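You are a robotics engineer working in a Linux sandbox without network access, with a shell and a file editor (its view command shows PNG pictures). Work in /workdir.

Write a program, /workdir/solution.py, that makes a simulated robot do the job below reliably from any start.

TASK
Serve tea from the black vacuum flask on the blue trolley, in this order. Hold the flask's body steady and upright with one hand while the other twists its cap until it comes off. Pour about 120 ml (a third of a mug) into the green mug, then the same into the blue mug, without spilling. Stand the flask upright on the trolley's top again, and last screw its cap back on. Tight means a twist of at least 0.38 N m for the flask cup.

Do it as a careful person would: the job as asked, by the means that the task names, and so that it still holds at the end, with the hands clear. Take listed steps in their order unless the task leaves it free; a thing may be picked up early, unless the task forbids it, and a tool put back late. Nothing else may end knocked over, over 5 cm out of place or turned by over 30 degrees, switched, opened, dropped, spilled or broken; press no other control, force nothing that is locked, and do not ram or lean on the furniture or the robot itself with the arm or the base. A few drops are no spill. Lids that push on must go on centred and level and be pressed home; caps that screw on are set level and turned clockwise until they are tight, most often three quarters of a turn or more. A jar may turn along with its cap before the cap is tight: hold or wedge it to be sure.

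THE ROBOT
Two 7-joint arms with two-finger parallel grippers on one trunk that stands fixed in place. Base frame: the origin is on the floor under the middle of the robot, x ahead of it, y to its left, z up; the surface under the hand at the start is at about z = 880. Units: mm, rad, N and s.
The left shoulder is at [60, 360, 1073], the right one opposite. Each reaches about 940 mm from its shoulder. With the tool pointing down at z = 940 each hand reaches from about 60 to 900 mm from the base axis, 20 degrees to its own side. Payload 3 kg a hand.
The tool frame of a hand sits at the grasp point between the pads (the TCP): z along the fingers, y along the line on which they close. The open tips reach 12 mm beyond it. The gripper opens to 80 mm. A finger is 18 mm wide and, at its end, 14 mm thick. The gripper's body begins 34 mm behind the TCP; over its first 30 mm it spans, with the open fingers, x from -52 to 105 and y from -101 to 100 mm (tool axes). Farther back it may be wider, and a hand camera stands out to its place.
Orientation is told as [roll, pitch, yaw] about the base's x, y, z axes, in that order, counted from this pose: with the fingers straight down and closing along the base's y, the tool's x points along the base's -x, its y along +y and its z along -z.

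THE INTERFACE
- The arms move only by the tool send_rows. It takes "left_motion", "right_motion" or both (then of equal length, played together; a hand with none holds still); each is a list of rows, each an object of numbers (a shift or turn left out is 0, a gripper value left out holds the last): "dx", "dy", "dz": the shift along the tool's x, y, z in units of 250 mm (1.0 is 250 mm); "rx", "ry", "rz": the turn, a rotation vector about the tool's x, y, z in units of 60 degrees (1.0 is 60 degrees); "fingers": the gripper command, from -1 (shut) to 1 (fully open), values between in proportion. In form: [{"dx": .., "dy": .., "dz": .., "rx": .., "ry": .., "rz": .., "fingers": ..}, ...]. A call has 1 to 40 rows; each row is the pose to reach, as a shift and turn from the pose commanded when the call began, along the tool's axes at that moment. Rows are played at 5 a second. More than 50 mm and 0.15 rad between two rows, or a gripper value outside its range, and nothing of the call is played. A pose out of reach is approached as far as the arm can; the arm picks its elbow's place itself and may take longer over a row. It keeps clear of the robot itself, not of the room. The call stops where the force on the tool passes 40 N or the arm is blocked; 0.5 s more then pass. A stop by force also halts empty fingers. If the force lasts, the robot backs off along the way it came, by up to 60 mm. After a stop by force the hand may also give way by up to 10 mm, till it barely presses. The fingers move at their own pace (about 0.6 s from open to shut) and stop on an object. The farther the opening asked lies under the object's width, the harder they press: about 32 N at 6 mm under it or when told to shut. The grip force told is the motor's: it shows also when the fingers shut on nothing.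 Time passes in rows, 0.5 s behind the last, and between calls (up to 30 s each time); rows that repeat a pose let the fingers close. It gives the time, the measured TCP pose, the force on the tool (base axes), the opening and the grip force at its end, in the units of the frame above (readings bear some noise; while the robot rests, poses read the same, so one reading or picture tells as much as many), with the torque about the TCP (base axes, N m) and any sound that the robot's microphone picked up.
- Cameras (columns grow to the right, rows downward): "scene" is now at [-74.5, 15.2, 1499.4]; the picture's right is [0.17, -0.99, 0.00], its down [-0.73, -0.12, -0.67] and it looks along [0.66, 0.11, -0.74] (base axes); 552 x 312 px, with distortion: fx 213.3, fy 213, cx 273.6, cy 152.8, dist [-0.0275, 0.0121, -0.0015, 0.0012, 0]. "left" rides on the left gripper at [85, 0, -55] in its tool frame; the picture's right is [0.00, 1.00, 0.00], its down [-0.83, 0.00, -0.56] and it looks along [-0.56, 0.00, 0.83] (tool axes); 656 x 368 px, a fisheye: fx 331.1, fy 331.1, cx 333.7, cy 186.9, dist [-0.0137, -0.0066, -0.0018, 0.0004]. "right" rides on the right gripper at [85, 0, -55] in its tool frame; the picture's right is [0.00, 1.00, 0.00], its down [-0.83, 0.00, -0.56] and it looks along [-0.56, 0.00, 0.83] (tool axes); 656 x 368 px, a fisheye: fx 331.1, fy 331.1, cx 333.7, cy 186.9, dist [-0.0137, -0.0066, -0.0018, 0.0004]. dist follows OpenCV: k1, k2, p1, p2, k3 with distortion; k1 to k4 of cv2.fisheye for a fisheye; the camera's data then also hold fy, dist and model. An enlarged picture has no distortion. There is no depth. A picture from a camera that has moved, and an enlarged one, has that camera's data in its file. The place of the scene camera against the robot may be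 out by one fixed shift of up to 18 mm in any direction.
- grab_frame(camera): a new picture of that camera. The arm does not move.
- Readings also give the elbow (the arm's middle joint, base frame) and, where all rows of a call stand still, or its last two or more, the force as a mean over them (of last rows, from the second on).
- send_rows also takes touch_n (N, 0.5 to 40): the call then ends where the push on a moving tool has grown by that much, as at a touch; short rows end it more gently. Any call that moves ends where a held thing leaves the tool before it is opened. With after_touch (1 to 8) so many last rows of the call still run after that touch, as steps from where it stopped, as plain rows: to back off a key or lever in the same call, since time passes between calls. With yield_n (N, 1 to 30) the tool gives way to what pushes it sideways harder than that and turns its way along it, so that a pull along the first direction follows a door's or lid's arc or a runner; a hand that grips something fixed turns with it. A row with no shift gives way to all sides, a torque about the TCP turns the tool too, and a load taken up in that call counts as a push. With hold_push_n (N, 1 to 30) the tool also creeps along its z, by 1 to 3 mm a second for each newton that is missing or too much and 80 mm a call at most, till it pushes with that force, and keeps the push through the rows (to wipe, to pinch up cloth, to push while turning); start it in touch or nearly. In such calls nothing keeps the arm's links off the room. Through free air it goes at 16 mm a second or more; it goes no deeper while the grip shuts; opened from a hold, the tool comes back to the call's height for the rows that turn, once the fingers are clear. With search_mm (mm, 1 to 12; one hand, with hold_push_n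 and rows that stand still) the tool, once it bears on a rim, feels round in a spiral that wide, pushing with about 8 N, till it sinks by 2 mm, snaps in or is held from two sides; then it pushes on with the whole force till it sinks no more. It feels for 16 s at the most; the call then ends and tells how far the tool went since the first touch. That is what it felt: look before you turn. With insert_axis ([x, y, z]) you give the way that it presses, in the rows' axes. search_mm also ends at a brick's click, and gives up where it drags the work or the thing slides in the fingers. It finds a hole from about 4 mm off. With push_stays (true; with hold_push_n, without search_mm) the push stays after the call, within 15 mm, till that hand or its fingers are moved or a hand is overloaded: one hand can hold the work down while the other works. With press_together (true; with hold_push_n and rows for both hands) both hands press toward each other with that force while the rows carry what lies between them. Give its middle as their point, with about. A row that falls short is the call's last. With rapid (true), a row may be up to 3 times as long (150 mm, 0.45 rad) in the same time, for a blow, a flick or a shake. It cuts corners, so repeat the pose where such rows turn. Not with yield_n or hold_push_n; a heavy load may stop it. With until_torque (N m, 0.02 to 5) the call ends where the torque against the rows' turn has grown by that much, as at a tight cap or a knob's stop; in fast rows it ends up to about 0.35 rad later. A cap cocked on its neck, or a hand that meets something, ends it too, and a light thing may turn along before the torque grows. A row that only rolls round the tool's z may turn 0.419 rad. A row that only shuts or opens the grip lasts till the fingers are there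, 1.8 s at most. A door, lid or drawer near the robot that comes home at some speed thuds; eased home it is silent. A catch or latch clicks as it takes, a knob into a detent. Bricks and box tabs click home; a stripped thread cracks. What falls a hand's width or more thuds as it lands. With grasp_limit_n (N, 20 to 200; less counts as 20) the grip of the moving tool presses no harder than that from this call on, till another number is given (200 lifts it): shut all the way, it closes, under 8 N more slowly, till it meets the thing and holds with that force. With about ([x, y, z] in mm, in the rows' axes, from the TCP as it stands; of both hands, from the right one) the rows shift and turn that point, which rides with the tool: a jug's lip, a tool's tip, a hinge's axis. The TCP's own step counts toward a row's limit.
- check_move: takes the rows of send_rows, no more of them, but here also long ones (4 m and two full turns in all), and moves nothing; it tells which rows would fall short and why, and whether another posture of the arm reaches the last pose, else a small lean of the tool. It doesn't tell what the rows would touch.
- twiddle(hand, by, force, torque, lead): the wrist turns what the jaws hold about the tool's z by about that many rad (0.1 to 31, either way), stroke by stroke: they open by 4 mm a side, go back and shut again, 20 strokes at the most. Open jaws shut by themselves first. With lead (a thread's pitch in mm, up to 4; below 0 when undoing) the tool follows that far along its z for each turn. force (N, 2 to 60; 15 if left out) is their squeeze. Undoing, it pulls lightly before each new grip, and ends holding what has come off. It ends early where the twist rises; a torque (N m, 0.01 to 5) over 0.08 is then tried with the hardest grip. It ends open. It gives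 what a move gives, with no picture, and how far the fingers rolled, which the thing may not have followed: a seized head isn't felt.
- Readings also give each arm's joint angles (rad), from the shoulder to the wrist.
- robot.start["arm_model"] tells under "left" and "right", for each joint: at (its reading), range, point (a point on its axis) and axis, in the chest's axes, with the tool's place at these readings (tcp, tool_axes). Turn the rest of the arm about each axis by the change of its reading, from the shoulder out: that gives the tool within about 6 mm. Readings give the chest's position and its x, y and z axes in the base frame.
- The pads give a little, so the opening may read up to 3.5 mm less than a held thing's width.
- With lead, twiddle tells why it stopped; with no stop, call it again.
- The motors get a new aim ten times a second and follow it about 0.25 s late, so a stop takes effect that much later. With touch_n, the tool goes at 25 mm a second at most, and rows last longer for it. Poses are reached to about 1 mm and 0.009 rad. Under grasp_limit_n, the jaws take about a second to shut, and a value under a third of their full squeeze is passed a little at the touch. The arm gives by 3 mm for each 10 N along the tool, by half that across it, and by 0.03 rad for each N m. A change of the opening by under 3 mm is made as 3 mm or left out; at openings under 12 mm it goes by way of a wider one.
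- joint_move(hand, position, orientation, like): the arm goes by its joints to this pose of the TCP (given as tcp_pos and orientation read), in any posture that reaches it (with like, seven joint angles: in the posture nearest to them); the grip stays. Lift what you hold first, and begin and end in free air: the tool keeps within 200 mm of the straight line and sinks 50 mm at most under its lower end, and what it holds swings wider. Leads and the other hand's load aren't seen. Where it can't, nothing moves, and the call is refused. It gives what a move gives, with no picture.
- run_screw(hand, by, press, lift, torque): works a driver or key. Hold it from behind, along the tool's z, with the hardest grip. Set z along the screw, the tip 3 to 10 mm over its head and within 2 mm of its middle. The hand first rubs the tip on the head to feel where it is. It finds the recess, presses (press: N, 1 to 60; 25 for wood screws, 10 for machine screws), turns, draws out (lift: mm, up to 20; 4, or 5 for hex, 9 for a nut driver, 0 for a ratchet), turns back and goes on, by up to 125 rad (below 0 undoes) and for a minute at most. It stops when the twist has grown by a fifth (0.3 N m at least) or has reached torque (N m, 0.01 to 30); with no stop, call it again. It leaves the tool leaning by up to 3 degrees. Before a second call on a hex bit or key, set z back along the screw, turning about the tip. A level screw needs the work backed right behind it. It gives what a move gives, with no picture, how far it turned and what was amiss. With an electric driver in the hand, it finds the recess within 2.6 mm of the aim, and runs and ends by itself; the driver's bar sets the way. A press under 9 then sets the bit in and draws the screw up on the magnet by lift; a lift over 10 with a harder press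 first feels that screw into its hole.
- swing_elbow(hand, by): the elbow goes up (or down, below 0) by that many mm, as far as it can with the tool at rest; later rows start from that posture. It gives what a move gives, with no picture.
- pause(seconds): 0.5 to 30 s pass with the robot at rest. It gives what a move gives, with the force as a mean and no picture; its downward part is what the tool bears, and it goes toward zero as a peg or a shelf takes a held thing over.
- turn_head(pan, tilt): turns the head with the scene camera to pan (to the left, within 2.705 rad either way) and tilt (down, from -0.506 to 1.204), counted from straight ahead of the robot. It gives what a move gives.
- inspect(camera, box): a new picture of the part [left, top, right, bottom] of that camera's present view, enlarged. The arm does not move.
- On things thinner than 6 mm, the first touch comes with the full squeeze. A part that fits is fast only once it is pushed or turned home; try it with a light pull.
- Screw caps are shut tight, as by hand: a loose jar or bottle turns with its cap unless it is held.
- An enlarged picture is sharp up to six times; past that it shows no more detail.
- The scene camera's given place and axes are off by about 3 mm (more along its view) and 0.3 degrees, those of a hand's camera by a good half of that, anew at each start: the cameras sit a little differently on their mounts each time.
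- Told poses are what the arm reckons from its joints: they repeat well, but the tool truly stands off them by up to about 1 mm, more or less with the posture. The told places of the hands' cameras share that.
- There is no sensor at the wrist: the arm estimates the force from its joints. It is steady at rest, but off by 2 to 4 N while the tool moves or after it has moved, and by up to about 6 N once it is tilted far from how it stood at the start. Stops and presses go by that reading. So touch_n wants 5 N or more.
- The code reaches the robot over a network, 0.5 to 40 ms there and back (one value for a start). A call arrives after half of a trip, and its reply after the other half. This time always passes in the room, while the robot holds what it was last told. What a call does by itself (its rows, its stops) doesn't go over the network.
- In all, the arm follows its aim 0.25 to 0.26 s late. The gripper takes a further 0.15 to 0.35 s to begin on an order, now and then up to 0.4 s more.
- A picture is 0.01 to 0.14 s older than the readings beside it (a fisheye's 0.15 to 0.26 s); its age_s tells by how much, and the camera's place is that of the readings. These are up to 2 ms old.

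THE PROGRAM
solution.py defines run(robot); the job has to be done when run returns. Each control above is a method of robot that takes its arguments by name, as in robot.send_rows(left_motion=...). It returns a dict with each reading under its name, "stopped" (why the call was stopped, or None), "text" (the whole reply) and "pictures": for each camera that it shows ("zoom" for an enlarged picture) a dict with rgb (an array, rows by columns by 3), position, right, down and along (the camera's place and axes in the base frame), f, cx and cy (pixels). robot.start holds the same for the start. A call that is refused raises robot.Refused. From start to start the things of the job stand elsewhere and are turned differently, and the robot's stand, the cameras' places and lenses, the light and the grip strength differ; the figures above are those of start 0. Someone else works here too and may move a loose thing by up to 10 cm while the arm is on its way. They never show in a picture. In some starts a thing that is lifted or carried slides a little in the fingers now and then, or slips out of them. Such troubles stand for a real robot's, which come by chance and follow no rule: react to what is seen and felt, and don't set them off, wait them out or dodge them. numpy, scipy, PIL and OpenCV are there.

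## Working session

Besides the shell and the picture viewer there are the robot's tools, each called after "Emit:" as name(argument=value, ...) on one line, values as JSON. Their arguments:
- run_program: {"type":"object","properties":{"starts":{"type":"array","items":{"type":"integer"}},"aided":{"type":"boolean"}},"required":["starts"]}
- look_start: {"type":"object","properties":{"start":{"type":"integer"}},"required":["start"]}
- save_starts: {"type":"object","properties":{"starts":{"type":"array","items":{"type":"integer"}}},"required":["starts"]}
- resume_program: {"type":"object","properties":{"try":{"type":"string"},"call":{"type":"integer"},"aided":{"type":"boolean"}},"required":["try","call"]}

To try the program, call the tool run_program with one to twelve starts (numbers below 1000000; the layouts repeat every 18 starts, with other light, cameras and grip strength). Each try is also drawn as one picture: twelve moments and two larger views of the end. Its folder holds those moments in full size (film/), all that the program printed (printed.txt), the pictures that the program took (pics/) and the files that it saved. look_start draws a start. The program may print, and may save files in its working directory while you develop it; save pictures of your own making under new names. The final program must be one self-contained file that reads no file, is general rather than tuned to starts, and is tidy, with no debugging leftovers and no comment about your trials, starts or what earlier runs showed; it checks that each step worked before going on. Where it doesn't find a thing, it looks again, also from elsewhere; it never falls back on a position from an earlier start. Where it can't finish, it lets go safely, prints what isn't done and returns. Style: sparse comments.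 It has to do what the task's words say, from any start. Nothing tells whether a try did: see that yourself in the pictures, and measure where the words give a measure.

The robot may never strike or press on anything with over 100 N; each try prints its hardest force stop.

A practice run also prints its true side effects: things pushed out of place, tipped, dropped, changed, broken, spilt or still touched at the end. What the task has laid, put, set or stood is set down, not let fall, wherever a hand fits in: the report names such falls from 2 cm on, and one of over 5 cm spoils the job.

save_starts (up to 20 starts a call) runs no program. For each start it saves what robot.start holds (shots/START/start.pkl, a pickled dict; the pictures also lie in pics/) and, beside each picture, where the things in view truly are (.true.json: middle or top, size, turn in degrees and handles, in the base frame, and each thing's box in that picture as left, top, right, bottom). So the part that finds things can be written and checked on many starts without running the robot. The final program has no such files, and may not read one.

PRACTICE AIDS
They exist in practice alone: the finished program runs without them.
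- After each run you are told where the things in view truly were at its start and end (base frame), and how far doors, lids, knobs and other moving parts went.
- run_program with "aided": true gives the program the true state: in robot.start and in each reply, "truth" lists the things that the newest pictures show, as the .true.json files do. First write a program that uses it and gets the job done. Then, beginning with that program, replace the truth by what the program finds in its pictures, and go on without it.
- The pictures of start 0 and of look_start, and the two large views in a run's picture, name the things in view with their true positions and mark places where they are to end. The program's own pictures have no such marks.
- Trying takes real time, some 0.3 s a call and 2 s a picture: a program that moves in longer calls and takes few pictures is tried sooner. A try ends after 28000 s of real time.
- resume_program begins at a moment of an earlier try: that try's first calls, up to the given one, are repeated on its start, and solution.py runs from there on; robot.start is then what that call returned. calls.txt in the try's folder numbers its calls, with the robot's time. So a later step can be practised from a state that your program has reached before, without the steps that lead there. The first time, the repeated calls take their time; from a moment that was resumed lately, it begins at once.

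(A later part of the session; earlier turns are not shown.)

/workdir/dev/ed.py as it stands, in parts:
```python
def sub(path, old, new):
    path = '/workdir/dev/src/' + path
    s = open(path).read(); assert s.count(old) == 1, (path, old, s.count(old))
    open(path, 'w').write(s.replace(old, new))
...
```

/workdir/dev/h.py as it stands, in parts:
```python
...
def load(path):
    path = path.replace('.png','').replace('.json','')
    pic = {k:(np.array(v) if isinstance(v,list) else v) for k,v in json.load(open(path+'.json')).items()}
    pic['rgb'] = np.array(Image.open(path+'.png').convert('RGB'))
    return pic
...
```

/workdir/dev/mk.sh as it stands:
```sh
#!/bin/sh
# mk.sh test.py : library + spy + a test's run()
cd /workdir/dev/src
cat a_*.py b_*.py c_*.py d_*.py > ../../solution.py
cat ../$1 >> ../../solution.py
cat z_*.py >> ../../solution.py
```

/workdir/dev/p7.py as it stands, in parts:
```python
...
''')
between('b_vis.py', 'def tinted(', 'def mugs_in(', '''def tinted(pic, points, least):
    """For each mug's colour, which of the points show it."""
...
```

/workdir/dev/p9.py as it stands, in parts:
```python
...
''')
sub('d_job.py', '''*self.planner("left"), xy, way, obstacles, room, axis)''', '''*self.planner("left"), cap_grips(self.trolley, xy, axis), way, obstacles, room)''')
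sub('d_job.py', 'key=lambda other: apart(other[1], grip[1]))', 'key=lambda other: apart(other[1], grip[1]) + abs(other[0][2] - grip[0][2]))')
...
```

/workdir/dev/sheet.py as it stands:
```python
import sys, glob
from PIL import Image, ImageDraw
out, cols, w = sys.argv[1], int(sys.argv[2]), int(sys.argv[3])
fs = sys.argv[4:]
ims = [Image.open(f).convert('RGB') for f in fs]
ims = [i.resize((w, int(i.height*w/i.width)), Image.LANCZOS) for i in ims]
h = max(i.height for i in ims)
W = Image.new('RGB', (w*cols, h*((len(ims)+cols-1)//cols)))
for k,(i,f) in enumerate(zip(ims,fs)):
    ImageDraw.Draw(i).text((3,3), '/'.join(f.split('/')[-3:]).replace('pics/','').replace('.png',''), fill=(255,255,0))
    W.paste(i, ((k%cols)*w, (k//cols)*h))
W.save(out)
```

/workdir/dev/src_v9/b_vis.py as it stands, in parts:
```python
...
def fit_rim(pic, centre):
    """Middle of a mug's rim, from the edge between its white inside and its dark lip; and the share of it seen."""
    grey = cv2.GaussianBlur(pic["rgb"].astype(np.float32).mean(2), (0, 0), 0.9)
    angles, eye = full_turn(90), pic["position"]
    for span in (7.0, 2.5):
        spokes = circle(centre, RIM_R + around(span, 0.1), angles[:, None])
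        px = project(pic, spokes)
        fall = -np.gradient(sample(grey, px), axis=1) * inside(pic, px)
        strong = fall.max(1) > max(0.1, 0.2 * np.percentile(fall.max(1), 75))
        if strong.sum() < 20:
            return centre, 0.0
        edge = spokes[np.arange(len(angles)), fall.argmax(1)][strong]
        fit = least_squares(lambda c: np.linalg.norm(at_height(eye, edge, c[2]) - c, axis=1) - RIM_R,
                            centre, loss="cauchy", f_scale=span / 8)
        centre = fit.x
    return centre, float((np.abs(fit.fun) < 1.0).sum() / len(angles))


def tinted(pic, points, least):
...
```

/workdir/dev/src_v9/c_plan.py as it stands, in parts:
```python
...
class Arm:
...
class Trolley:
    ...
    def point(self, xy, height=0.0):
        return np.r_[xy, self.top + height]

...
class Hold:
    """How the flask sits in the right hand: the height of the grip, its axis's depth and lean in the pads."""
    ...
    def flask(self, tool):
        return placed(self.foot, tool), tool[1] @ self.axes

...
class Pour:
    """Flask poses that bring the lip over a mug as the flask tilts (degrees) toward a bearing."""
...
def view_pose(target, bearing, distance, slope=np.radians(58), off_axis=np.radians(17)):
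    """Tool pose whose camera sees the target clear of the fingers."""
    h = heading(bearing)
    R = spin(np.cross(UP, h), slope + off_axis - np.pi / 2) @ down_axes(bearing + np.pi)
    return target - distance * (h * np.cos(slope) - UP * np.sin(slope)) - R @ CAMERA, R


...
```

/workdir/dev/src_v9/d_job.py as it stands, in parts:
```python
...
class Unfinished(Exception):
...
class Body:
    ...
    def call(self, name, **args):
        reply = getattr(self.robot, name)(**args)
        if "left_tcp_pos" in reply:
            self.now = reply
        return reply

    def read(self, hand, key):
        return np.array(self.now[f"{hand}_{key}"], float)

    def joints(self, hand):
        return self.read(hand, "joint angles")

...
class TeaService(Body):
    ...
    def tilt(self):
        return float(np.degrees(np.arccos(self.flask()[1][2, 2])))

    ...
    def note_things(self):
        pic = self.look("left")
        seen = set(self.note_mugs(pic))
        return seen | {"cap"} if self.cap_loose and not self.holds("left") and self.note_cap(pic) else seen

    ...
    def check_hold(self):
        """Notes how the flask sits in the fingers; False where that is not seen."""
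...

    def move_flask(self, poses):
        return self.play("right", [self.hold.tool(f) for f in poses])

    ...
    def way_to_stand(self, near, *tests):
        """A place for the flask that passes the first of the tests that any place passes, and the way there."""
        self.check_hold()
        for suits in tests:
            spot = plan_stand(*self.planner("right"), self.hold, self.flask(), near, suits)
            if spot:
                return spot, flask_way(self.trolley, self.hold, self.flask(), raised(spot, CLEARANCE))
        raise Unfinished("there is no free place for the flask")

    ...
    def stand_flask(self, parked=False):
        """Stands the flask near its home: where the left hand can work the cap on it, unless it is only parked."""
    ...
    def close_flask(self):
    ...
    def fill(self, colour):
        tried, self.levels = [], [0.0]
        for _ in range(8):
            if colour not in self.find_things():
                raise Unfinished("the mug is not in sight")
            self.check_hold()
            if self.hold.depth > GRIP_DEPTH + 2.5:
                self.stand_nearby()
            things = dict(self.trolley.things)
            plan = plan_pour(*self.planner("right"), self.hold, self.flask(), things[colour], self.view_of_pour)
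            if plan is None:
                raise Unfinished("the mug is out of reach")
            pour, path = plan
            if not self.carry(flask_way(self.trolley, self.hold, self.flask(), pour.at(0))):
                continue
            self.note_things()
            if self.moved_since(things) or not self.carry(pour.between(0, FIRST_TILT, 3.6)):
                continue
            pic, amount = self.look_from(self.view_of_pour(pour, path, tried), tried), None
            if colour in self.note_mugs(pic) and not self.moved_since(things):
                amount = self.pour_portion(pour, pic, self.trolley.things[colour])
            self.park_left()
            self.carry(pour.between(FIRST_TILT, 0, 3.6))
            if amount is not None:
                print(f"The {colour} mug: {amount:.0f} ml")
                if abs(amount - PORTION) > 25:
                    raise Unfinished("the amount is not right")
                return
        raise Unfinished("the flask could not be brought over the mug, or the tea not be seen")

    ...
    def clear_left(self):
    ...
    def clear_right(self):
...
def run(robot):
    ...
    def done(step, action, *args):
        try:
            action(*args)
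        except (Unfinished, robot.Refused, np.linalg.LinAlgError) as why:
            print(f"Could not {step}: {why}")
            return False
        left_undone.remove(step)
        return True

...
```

```bash
cd /workdir; cat > dev/e24.py <<'E'


def run(robot):
    job = TeaService.__new__(TeaService)
    job.robot, job.now, job.mounts = robot, robot.start, {}
    job.arms = {hand: Arm(robot.start, hand) for hand in ("left", "right")}
    job.hold, job.steepest, job.levels = Hold(), 0.0, []
    job.flask_lifted = True
    trolley = job.trolley = Trolley(np.array([599.0, -70.0]), 0.0)
    trolley.top = 885.6
    job.lookout = view_pose(trolley.point(trolley.centre - [45, 0], 40), -np.pi / 2, 540, 1.08, 0.47)
    job.home, job.cap_loose = np.array([539.0, -220.0]), True
    _pickle.dump({k: v for k, v in robot.start.items() if k != 'pictures'}, open('start.pkl', 'wb'))
    print(job.note_things(), trolley.things, trolley.cap_axis, trolley.top)
    print(job.joints("left"), job.joints("right"), job.read("right", "elbow"), job.flask()[0])
    print(job.arms["right"].low, job.arms["right"].high)
    for k in range(3):
        r = job.call("swing_elbow", hand="right", by=300)
        print(r["t"], r["stopped"], job.joints("right"), job.read("right", "elbow"), job.flask()[0], job.tilt())
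        print(r["text"][:300])
E
sh dev/mk.sh e24.py; python3 dev/sheet.py dev/o.png 3 600 runs/049_start154/film/0[5678]_*.png runs/048_start154/film/0[45]_*.png
```

```text
(no output)
```

Emit:
resume_program(try="048_start154", call=334)

```text
start 154: the program ran to its end; ended at 248 s after 6 calls; force stops 0; side effects: hoist flask is still touched; picture: runs/050_start154/film.png
truly, at the start (base frame, mm): vacuum flask middle [538.0, -221.0, 1002.0], turned 152.0 degrees; enamel mug middle [555.0, 77.0, 923.0], turned 3.0 degrees; enamel mug middle [699.0, -57.0, 923.0], turned -10.0 degrees; hoist trolley top top [600.0, -70.0, 883.0], turned 90.0 degrees; flask cup middle [538.0, -221.0, 1102.0], turned 152.0 degrees
truly, at the end (base frame, mm): vacuum flask middle [610.0, -245.0, 1023.0], turned 117.0 degrees; enamel mug middle [555.0, 77.0, 923.0], turned 3.0 degrees; enamel mug middle [699.0, -57.0, 923.0], turned -10.0 degrees; hoist trolley top top [600.0, -70.0, 883.0], turned 90.0 degrees; flask cup middle [419.0, -79.0, 914.0], turned 160.0 degrees
{'blue', 'green', 'cap'} {'green': array([539.35,  78.17]), 'blue': array([681.16, -51.12]), 'cap': array([419.6, -75.8])} [0. 0. 1.] 885.6
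[ 0.49  0.09  0.    1.25  0.02  1.79 -1.08] [-1.49  1.61  1.37  2.54 -0.62 -0.11 -1.14] [ 166.  -666.9 1042. ] [ 609.05 -247.46  906.99]
[-2.86 -1.73 -2.86  0.45 -2.86 -0.58 -3.65] [2.86 1.73 2.86 3.04 2.86 3.12 2.08]
245.6 None [-1.48  1.17  1.59  2.4   1.56  0.26 -2.85] [ 169.1 -640.9 1199.1] [ 609.79 -247.58  907.  ] 1.4780206522875101
t: 245.6
left_tcp_pos: [547.6, 93.4, 1341.9]
left_orientation: [0.0, -0.021, -1.574]
left_wrist_force: [-1.3, -0.9, 0.2]
left_wrist_torque: [0.17, -0.04, 0.13]
left_opening: 80.0
left_gripper_force: 0.0
left_joint angles: [0.494, 0.089, 0.0, 1.251, 0.019, 1.789, -1.077]
left_elbow: [157.0, 308.1, 13
247.6 None [-1.12  0.19  1.06  2.44  1.94  1.12 -2.65] [ 168.  -417.9 1375.8] [ 608.73 -246.62  907.29] 1.707203770340073
t: 247.6
left_tcp_pos: [547.5, 93.8, 1342.0]
left_orientation: [0.002, -0.021, -1.574]
left_wrist_force: [-1.0, -0.6, -0.2]
left_wrist_torque: [0.13, -0.12, 0.0]
left_opening: 80.0
left_gripper_force: 0.0
left_joint angles: [0.494, 0.089, 0.0, 1.253, 0.019, 1.789, -1.077]
left_elbow: [157.0, 308.1, 
248.5 None [-1.12  0.19  1.07  2.44  1.94  1.12 -2.65] [ 168.  -417.9 1375.8] [ 608.83 -247.11  907.09] 1.7072037703402867
t: 248.5
left_tcp_pos: [547.6, 93.6, 1342.0]
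left_orientation: [0.0, -0.021, -1.574]
left_wrist_force: [-1.0, -0.7, -0.2]
left_wrist_torque: [0.14, -0.12, -0.01]
left_opening: 80.0
left_gripper_force: 0.1
left_joint angles: [0.494, 0.089, 0.0, 1.253, 0.019, 1.789, -1.077]
left_elbow: [157.0, 308.1,
```

View /workdir/dev/o.png

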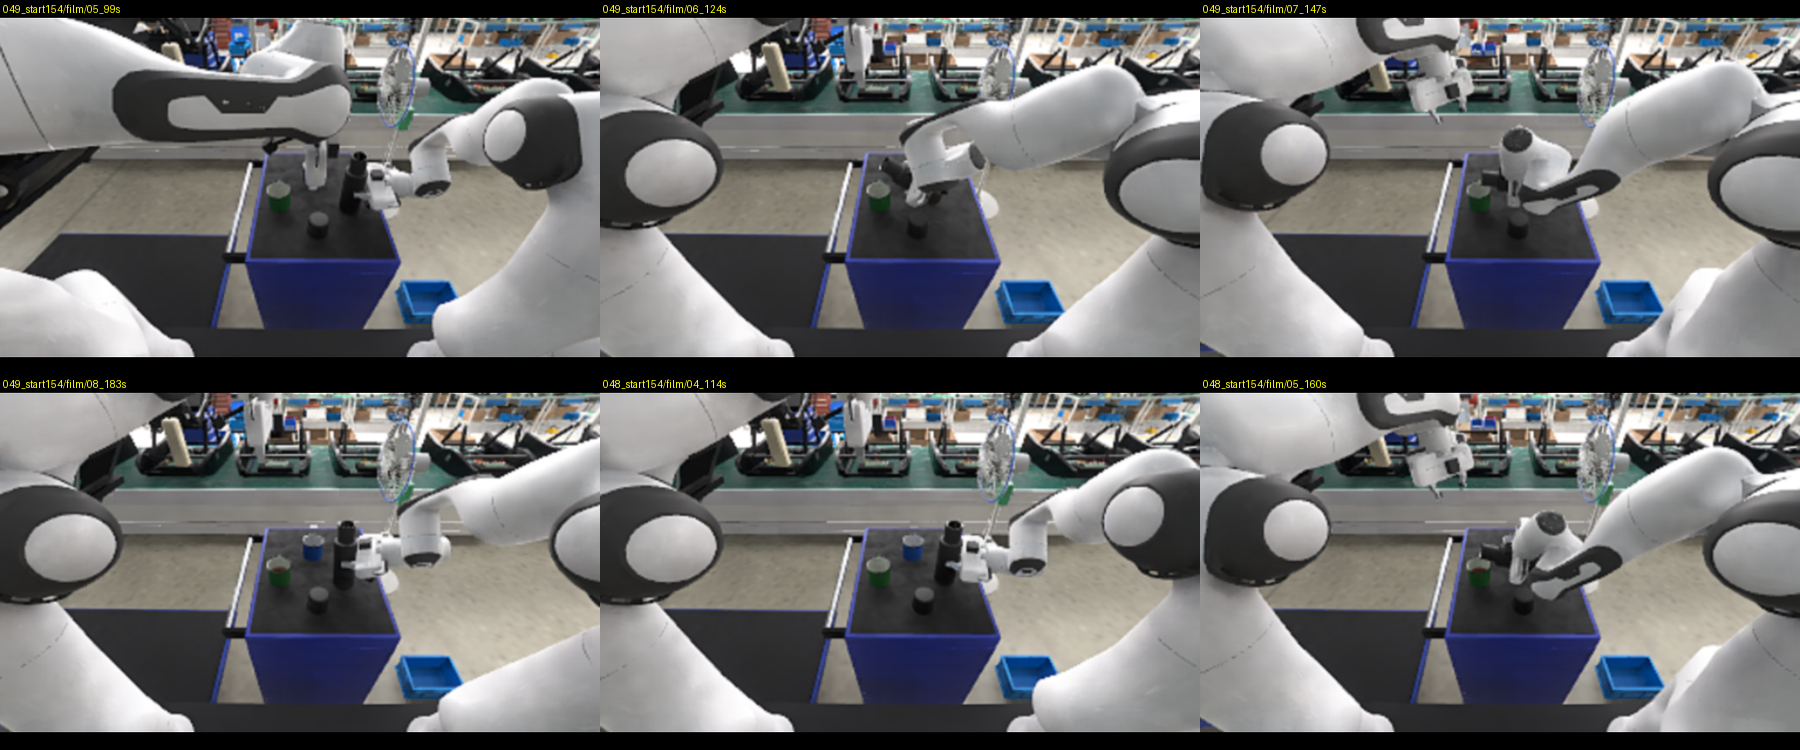

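```bash
cd /workdir; python3 - <<'E'
import pickle, glob, numpy as np, os, re
np.set_printoptions(precision=2, suppress=True, linewidth=200)
for f in sorted(glob.glob('runs/0[2-4]*/log.pkl')):
    d=os.path.dirname(f)
    p=open(d+'/printed.txt').read() if os.path.exists(d+'/printed.txt') else ''
    if 'blue mug' not in p: continue
    L=pickle.load(open(f,'rb'))
    q=np.array([r['right_joint angles'] for r in L]); e=np.array([r['right_elbow'] for r in L])
    ql=np.array([r['left_joint angles'] for r in L]); el=np.array([r['left_elbow'] for r in L])
    s=int(re.search(r'start(\d+)',d).group(1))
    pours=re.findall(r'plan_pour = \(Pour(\[[^\]]*\])',open(d+'/dev.txt').read())[-2:]
    print(d, 'layout',s%18,'min q6 %.2f'%q[:,5].min(),'min elbow z %.0f'%e[:,2].min(),'| left q6 %.2f elbow %.0f'%(ql[:,5].min(),el[:,2].min()), pours)
E
```

```text
runs/022_start19 layout 1 min q6 0.83 min elbow z 1336 | left q6 1.02 elbow 1265 ['[80. 45.]', '[40. 45.]']
runs/022_start20 layout 2 min q6 0.20 min elbow z 1163 | left q6 0.66 elbow 1332 ['[150. -30.]', '[150. -30.]']
runs/022_start22 layout 4 min q6 0.54 min elbow z 1324 | left q6 0.75 elbow 1294 ['[80. 45.]', '[10. 45.]']
runs/022_start23 layout 5 min q6 0.53 min elbow z 1265 | left q6 0.84 elbow 1322 ['[60. 45.]', '[10. 45.]']
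runs/022_start25 layout 7 min q6 -0.02 min elbow z 1263 | left q6 0.60 elbow 1314 ['[70. 45.]', '[100. -45.]']
runs/022_start27 layout 9 min q6 0.70 min elbow z 1331 | left q6 0.63 elbow 1311 ['[30. 45.]', '[10. 45.]']
runs/022_start28 layout 10 min q6 0.56 min elbow z 1330 | left q6 0.63 elbow 1288 ['[60. 45.]', '[10. 45.]']
runs/022_start29 layout 11 min q6 -0.08 min elbow z 1281 | left q6 0.92 elbow 1295 ['[70. 45.]', '[120. -45.]']
runs/022_start30 layout 12 min q6 0.20 min elbow z 1096 | left q6 0.98 elbow 1275 ['[50. 45.]', '[100. -60.]']
runs/022_start31 layout 13 min q6 0.04 min elbow z 1213 | left q6 0.73 elbow 1308 ['[90. 45.]', '[100. -45.]']
runs/022_start32 layout 14 min q6 0.99 min elbow z 1336 | left q6 0.62 elbow 1290 ['[60. 45.]', '[30. 45.]']
runs/022_start33 layout 15 min q6 0.97 min elbow z 1354 | left q6 0.61 elbow 1301 ['[60. 45.]', '[30. 45.]']
runs/025_start34 layout 16 min q6 0.97 min elbow z 1294 | left q6 0.68 elbow 1296 ['[130.  30.]', '[40. 45.]']
runs/025_start36 layout 0 min q6 0.45 min elbow z 1272 | left q6 0.99 elbow 1272 ['[80. 45.]', '[30. 30.]']
runs/026_start14 layout 14 min q6 0.99 min elbow z 1335 | left q6 0.66 elbow 1291 ['[90. 30.]', '[30. 45.]']
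runs/026_start17 layout 17 min q6 -0.10 min elbow z 1177 | left q6 0.86 elbow 1316 ['[90. 45.]', '[ 90. -45.]']
runs/026_start20 layout 2 min q6 0.35 min elbow z 1164 | left q6 0.62 elbow 1380 ['[150. -30.]', '[150. -30.]']
runs/026_start24 layout 6 min q6 1.28 min elbow z 1348 | left q6 1.07 elbow 1239 ['[50. 60.]', '[20. 60.]']
runs/026_start3 layout 3 min q6 0.59 min elbow z 1303 | left q6 0.71 elbow 1316 ['[100.  45.]', '[20. 45.]']
runs/026_start35 layout 17 min q6 -0.02 min elbow z 1169 | left q6 0.85 elbow 1317 ['[90. 45.]', '[ 90. -45.]']
runs/026_start37 layout 1 min q6 1.03 min elbow z 1316 | left q6 1.06 elbow 1244 ['[100.  30.]', '[50. 45.]']
runs/026_start38 layout 2 min q6 0.28 min elbow z 1162 | left q6 0.61 elbow 1380 ['[150. -30.]', '[150. -30.]']
runs/026_start39 layout 3 min q6 0.61 min elbow z 1286 | left q6 0.71 elbow 1281 ['[100.  45.]', '[20. 45.]']
runs/026_start40 layout 4 min q6 0.77 min elbow z 1325 | left q6 0.77 elbow 1296 ['[90. 45.]', '[20. 45.]']
runs/026_start6 layout 6 min q6 1.47 min elbow z 1355 | left q6 1.06 elbow 1242 ['[50. 60.]', '[10. 75.]']
runs/026_start8 layout 8 min q6 1.05 min elbow z 1351 | left q6 1.12 elbow 1222 ['[70. 45.]', '[80. 30.]']
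runs/038_start125 layout 17 min q6 -0.07 min elbow z 1166 | left q6 0.85 elbow 1318 ['[ 90. -45.]', '[ 90. -45.]']
runs/038_start13 layout 13 min q6 0.12 min elbow z 1228 | left q6 1.19 elbow 1194 ['[20. 60.]', '[20. 60.]']
runs/038_start16 layout 16 min q6 -0.17 min elbow z 1294 | left q6 0.71 elbow 1289 ['[ 80. -30.]', '[ 80. -30.]']
runs/038_start2 layout 2 min q6 0.29 min elbow z 1161 | left q6 0.62 elbow 1314 ['[150. -30.]', '[150. -30.]']
runs/049_start154 layout 10 min q6 -0.06 min elbow z 1330 | left q6 0.72 elbow 1274 ['[ 90. -30.]', '[30. 45.]']
```

```bash
cd /workdir; python3 - <<'E'
import pickle, glob, numpy as np, os, re
from scipy.spatial.transform import Rotation
H=np.diag([-1.,1,-1])
out=[]
for f in sorted(glob.glob('runs/0[2-4]*/log.pkl')):
    L=pickle.load(open(f,'rb'))
    z=[r['right_elbow'][2] for r in L if -(Rotation.from_euler('xyz',r['right_orientation']).as_matrix()@H)[2,0]>0.99 and r['right_opening']<77]
    if z: out.append((min(z),f))
print([(round(a),b.split('/')[1]) for a,b in sorted(out)[:14]], len(out))
E
grep -l "drawer" runs/*/*.txt | head; for s in 158 163 165; do echo == $s; grep -n -B3 -A6 "left the tool" runs/048_start$s/calls.txt | cut -c1-200; done; grep -v "s send_rows$\|s grab_frame$\|s inspect$\|s pause$" runs/048_start163/calls.txt | cut -c1-200
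```

```text
[(1161, '038_start2'), (1162, '026_start38'), (1163, '022_start20'), (1164, '026_start20'), (1185, '047_start14'), (1187, '047_start7'), (1228, '038_start13'), (1283, '022_start31'), (1283, '026_start17'), (1294, '025_start34'), (1294, '038_start16'), (1309, '022_start25'), (1312, '026_start3'), (1314, '026_start39')] 120
runs/015_start16/dev.txt
runs/022_start22/dev.txt
runs/025_start34/dev.txt
runs/026_start40/dev.txt
runs/027_start1/dev.txt
runs/027_start13/dev.txt
== 158
== 163
== 165
1 1.5 s turn_head
15 17.2 s joint_move
```

View /workdir/runs/048_start163/film.png

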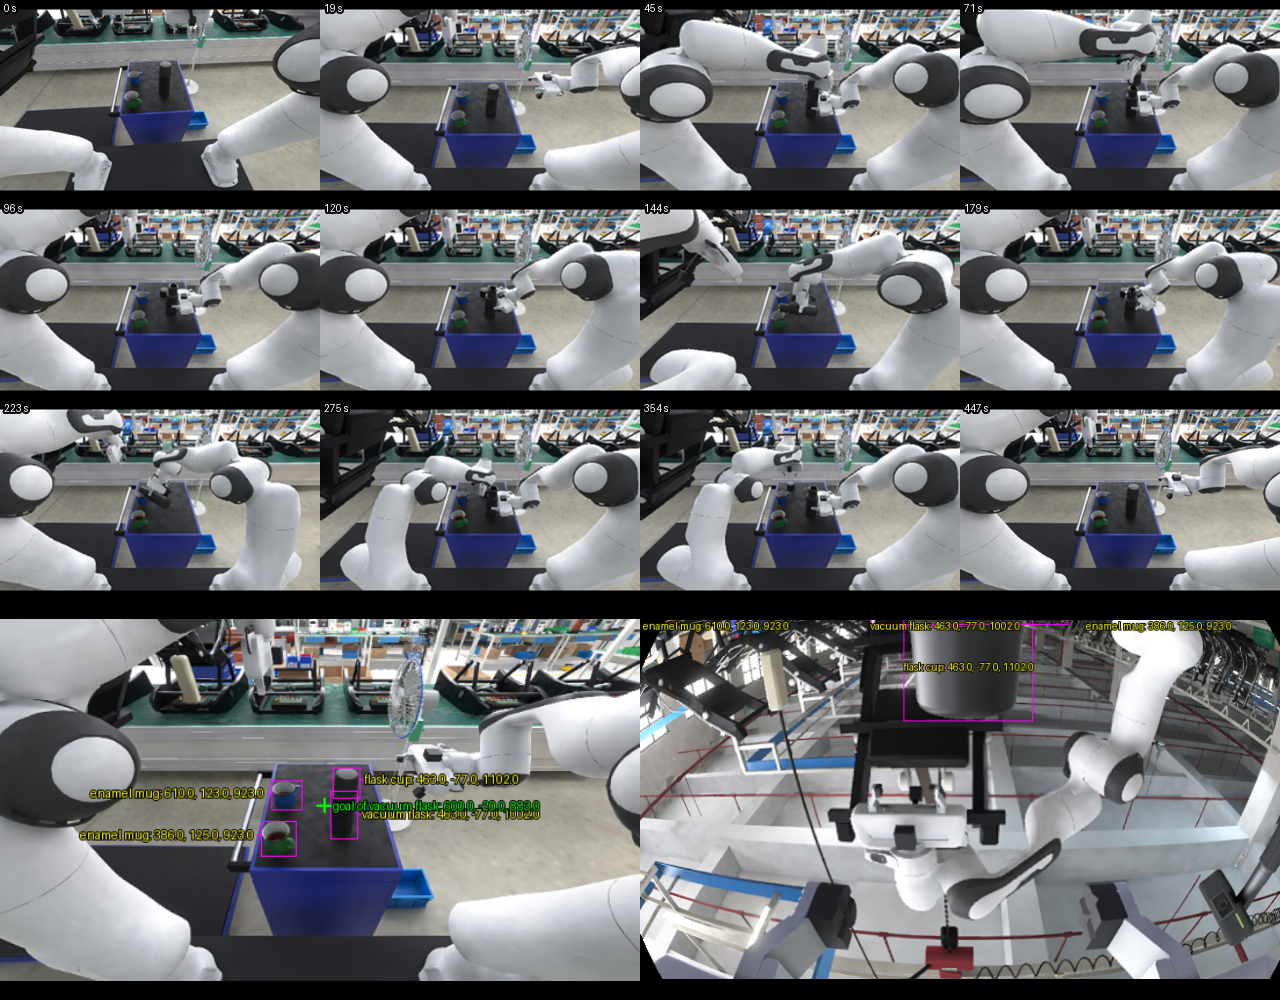

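```bash
cd /workdir; python3 - <<'E'
import pickle, glob, numpy as np, os, re
from scipy.spatial.transform import Rotation
H=np.diag([-1.,1,-1])
out=[]
for f in sorted(glob.glob('runs/0[2-4]*/log.pkl')):
    L=pickle.load(open(f,'rb'))
    z=[(r['right_joint angles'][5],r['right_elbow'][2]) for r in L if -(Rotation.from_euler('xyz',r['right_orientation']).as_matrix()@H)[2,0]>0.99 and r['right_opening']<77]
    if z: out.append((min(z),f))
print([(a,b.split('/')[1]) for a,b in sorted(out)[:10]], len(out))
E
awk '$1>=190 && $1<=226' runs/048_start154/calls.txt | awk '{printf "%s:%s:%s  ", $1,$2,substr($4,1,6)} END {print ""}'; cat dev/ed.py; cat dev/seq.py
```

```text
[((0.604, 1283.1), '026_start17'), ((0.728, 1287.0), '022_start31'), ((0.782, 1394.1), '025_start36'), ((0.82, 1320.0), '022_start29'), ((0.827, 1316.7), '022_start25'), ((0.887, 1360.1), '038_start16'), ((0.925, 1367.9), '026_start3'), ((0.942, 1373.9), '026_start39'), ((1.044, 1395.1), '022_start27'), ((1.056, 1393.1), '049_start154')] 120
190:158.0:inspec  191:158.7:send_r  192:158.8:inspec  193:159.9:send_r  194:161.5:pause  195:161.5:grab_f  196:161.7:inspec  197:164.9:send_r  198:166.9:send_r  199:166.9:grab_f  200:168.0:send_r  201:168.0:grab_f  202:169.1:send_r  203:169.1:grab_f  204:170.2:send_r  205:170.2:grab_f  206:171.4:send_r  207:171.4:grab_f  208:172.5:send_r  209:172.5:grab_f  210:173.6:send_r  211:173.7:grab_f  212:174.7:send_r  213:175.8:pause  214:175.8:grab_f  215:176.0:inspec  216:177.0:grab_f  217:178.8:grab_f  218:179.9:send_r  219:179.9:grab_f  220:181.0:send_r  221:181.0:grab_f  222:182.1:send_r  223:182.2:grab_f  224:183.2:send_r  225:183.3:grab_f  226:184.5:send_r  
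def sub(path, old, new):
    path = '/workdir/dev/src/' + path
    s = open(path).read(); assert s.count(old) == 1, (path, old, s.count(old))
    open(path, 'w').write(s.replace(old, new))
def between(path, a, b, new):
    path = '/workdir/dev/src/' + path
    s = open(path).read(); assert s.count(a) == 1, (a, s.count(a)); i = s.index(a); j = s.index(b, i + 1)
    open(path, 'w').write(s[:i] + new + s[j:])
import sys, glob, re, os
for d in sorted(glob.glob(f'/workdir/runs/{sys.argv[1]}_start*'), key=lambda s: int(s.split('start')[1])):
    fs = sorted(glob.glob(d + '/pics/*.png'), key=lambda f: int(os.path.basename(f).split('_')[0]))
    s = ''.join({'left': 'L', 'right': 'r', 'scene': 'S', 'zoom': 'z'}[f[:-4].split('_')[-1]] for f in fs)[3:]
    s = re.sub(r'L(z[zr]*z){1}(?<=.{14})', lambda m: 'L<pour>' if len(m.group(0)) > 20 else m.group(0), s)
    s = re.sub(r'r{4,}', 'r*', s)
    calls = [l.split() for l in open(d + '/calls.txt') if l[0].isdigit()]
    ones = [b[0] for a, b, c in zip(calls, calls[1:], calls[2:]) if b[3] == 'pause' and float(b[1]) - float(a[1]) > 1.35 and c[3] != 'grab_frame']
    print(d.split('/')[-1], s, 'left the tool at', ones)
```

```bash
cd /workdir/dev; python3 - <<'E'
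from ed import *
sub('d_job.py','''    def move_flask(self, poses):
''','''    def ease_wrist(self):
        """A pour can take the wrist through straight and leave it bent back; raising the elbow undoes that."""
        for _ in range(3):
            if self.joints("right")[5] < 0.5:
                self.call("swing_elbow", hand="right", by=300)

    def move_flask(self, poses):
''')
sub('d_job.py','''and the way there."""
        self.check_hold()
''','''and the way there."""
        self.ease_wrist()
        self.check_hold()
''')
sub('d_job.py','''                raise Unfinished("the mug is not in sight")
            self.check_hold()
''','''                raise Unfinished("the mug is not in sight")
            self.ease_wrist()
            self.check_hold()
''')
E
cat > e25.py <<'E'


def run(robot):
    job = TeaService.__new__(TeaService)
    job.robot, job.now, job.mounts = robot, robot.start, {"left": np.array([-0.8, 1.1, 0.4]), "right": np.array([0.1, -1.1, 1.7])}
    job.arms = {hand: Arm(robot.start, hand) for hand in ("left", "right")}
    job.hold, job.steepest, job.levels = Hold(), 80.0, []
    job.flask_lifted = True
    trolley = job.trolley = Trolley(np.array([599.0, -70.0]), 0.0)
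    trolley.top = 885.6
    job.lookout = view_pose(trolley.point(trolley.centre - [45, 0], 40), -np.pi / 2, 540, 1.08, 0.47)
    job.home, job.cap_loose = np.array([539.0, -220.0]), True
    print(job.joints("right"), job.read("right", "elbow"), job.flask()[0])
    if robot.start["t"] < 200:
        job.fill("blue")
        print(job.joints("right"), job.read("right", "elbow"), job.flask()[0])
    job.stand_flask()
    print(job.joints("right"), job.read("right", "elbow"), job.flask()[0])
    job.close_flask()
    job.clear_left()
    job.clear_right()
    print("done")
E
cd ..; sh dev/mk.sh e25.py
```

```text
(no output)
```

Emit:
resume_program(try="048_start154", call=334)

```text
start 154: the program ran to its end; ended at 350 s after 83 calls; force stops 0; side effects: none; picture: runs/051_start154/film.png
truly, at the start (base frame, mm): vacuum flask middle [538.0, -221.0, 1002.0], turned 152.0 degrees; enamel mug middle [555.0, 77.0, 923.0], turned 3.0 degrees; enamel mug middle [699.0, -57.0, 923.0], turned -10.0 degrees; hoist trolley top top [600.0, -70.0, 883.0], turned 90.0 degrees; flask cup middle [538.0, -221.0, 1102.0], turned 152.0 degrees
truly, at the end (base frame, mm): vacuum flask middle [518.0, -180.0, 1002.0], turned 151.0 degrees; enamel mug middle [555.0, 77.0, 923.0], turned 3.0 degrees; enamel mug middle [699.0, -57.0, 923.0], turned -10.0 degrees; hoist trolley top top [600.0, -70.0, 883.0], turned 90.0 degrees; flask cup middle [518.0, -180.0, 1102.0], turned -101.0 degrees
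[-1.49  1.62  1.37  2.54 -0.63 -0.11 -1.14] [ 166.  -666.9 1042. ] [ 609.12 -247.18  907.09]
[-1.05  0.38  1.01  2.4   1.33  1.35 -2.56] [ 198.1 -462.  1351. ] [ 519.59 -180.51  884.8 ]
Cap: turned 344 degrees, up to 0.63 N m
done
```

Emit:
resume_program(try="048_start154", call=212)

```text
start 154: the program crashed; ended at 203 s after 41 calls; force stops 0; side effects: hoist flask tipped; hoist flask is still touched; picture: runs/052_start154/film.png
truly, at the start (base frame, mm): vacuum flask middle [538.0, -221.0, 1002.0], turned 152.0 degrees; enamel mug middle [555.0, 77.0, 923.0], turned 3.0 degrees; enamel mug middle [699.0, -57.0, 923.0], turned -10.0 degrees; hoist trolley top top [600.0, -70.0, 883.0], turned 90.0 degrees; flask cup middle [538.0, -221.0, 1102.0], turned 152.0 degrees
truly, at the end (base frame, mm): vacuum flask middle [659.0, -166.0, 1003.0], turned 124.0 degrees; enamel mug middle [555.0, 77.0, 923.0], turned 3.0 degrees; enamel mug middle [699.0, -57.0, 923.0], turned -10.0 degrees; hoist trolley top top [600.0, -70.0, 883.0], turned 90.0 degrees; flask cup middle [419.0, -79.0, 914.0], turned 160.0 degrees
[-1.24  1.49  1.3   2.68 -0.64 -0.44 -1.1 ] [ 238.  -633.9 1077. ] [ 540.05 -128.81  906.5 ]
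solution.py:148: RuntimeWarning: invalid value encountered in divide
  return eye + (points - eye) * (z - eye[2]) / (points[..., 2:] - eye[2])
solution.py:148: RuntimeWarning: divide by zero encountered in divide
  return eye + (points - eye) * (z - eye[2]) / (points[..., 2:] - eye[2])
Traceback (most recent call last):
  File "solution.py", line 1794, in run
    try: _run(spy)
         ~~~~^^^^^
  File "solution.py", line 1697, in run
    job.fill("blue")
    ~~~~~~~~^^^^^^^^
  File "solution.py", line 1761, in g
    try: r = f(*a, **k)
             ~^^^^^^^^^
  File "solution.py", line 1559, in fill
    if colour in self.note_mugs(pic) and not self.moved_since(things):
                 ~~~~~~~~~~~~~~^^^^^
  File "solution.py", line 1049, in note_mugs
    seen = mugs_in(pic, self.trolley.point(self.trolley.centre, RIM_H), 310)
  File "solution.py", line 1761, in g
    try: r = f(*a, **k)
             ~^^^^^^^^^
  File "solution.py", line 291, in mugs_in
    centre, share = fit_rim(pic, guess)
                    ~~~~~~~^^^^^^^^^^^^
  File "solution.py", line 267, in fit_rim
    fit = least_squares(lambda c: np.linalg.norm(at_height(eye, edge, c[2]) - c, axis=1) - RIM_R,
ValueError: Residuals are not finite in the initial point.
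```

```bash
cd /workdir/dev; python3 - <<'E'
from ed import *
sub('b_vis.py','''                            centre, loss="cauchy", f_scale=span / 8)
        centre = fit.x
''','''                            centre, loss="cauchy", f_scale=span / 8)
        if abs(fit.x[2] - centre[2]) > 100:
            return centre, 0.0
        centre = fit.x
''')
sub('d_job.py','''        except (Unfinished, robot.Refused, np.linalg.LinAlgError) as why:
''','''        except Exception as why:  # Whatever ends a step, the hands still have to let go safely.
''')
E
sh build.sh; cp ../solution.py /tmp/new.py; nproc; ls ../runs/048_start160/pics | head -12; cat ../runs/048_start160/pics/008_left.json; cat h.py | head -40
```

```text
1684 solution.py
2
000_left.json
000_left.png
000_right.json
000_right.png
000_scene.json
000_scene.png
003_scene.json
003_scene.png
008_left.json
008_left.png
009_zoom.json
009_zoom.png
{"position": [496.9, 200.4, 1395.2], "right": [1.0, 0.0056, -0.0029], "down": [0.0063, -0.8176, 0.5758], "along": [0.0008, -0.5758, -0.8176], "f": 331.1, "cx": 333.7, "cy": 186.9, "fy": 331.1, "dist": [-0.0137, -0.0066, -0.0018, 0.0004], "model": "fisheye", "age_s": 0.206}import pickle, time, glob, json, os, sys
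from PIL import Image, ImageDraw
HERE = os.path.dirname(os.path.abspath(__file__))
for f in sorted(glob.glob(HERE + '/src/[a-c]_*.py')): exec(open(f).read())
np.set_printoptions(precision=2, suppress=True, linewidth=220)
def from_rpy(rpy): return Rotation.from_euler("xyz", rpy).as_matrix() @ np.diag([-1., 1, -1])
def load(path):
    path = path.replace('.png','').replace('.json','')
    pic = {k:(np.array(v) if isinstance(v,list) else v) for k,v in json.load(open(path+'.json')).items()}
    pic['rgb'] = np.array(Image.open(path+'.png').convert('RGB'))
    return pic
def tool_of(r, h): return np.array(r[h + '_tcp_pos']), from_rpy(r[h + '_orientation'])
def log_of(run): return pickle.load(open(run + '/log.pkl', 'rb'))
def true_of(k):
    T = json.load(open(f'{HERE}/../shots/{k%18}/pics/000_scene.true.json')); T = T if isinstance(T, list) else T['things']
    n = lambda s: [t for t in T if t['name'] == s]
    return np.array(n('hoist trolley top')[0]['top'][:2]), np.array(n('vacuum flask')[0]['centre'][:2]), [np.array(m['centre'][:2]) - 16*heading(np.radians(m['yaw']))[:2] for m in n('enamel mug')]
_sh = {}
def shift_of(run, h):
    if (run, h) not in _sh:
        r = log_of(run)[0]; tool = tool_of(r, h); pic = load(f'{run}/pics/000_{h}'); pic['position'] = placed(CAMERA, tool)
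        _sh[run, h] = mount_shift(pic, tool, r[h + '_opening'])
    return _sh[run, h]
def hand_pic(run, f, h, L=None):
    """calibrated picture, with the reply whose pose fits it best"""
    L = L or log_of(run); pic = load(f)
    def e(r):
        t = tool_of(r, h); return np.linalg.norm((pic['position'] - t[0]) @ t[1] - CAMERA) + 100*np.linalg.norm(pic['along'] @ t[1] - [-0.5615, 0, 0.8275]) + 100*np.linalg.norm(pic['right'] @ t[1] - [0, 1, 0])
    r = min(L, key=e); tool = tool_of(r, h); pic['position'] = placed(CAMERA + shift_of(run, h), tool)
    return pic, r, tool
```

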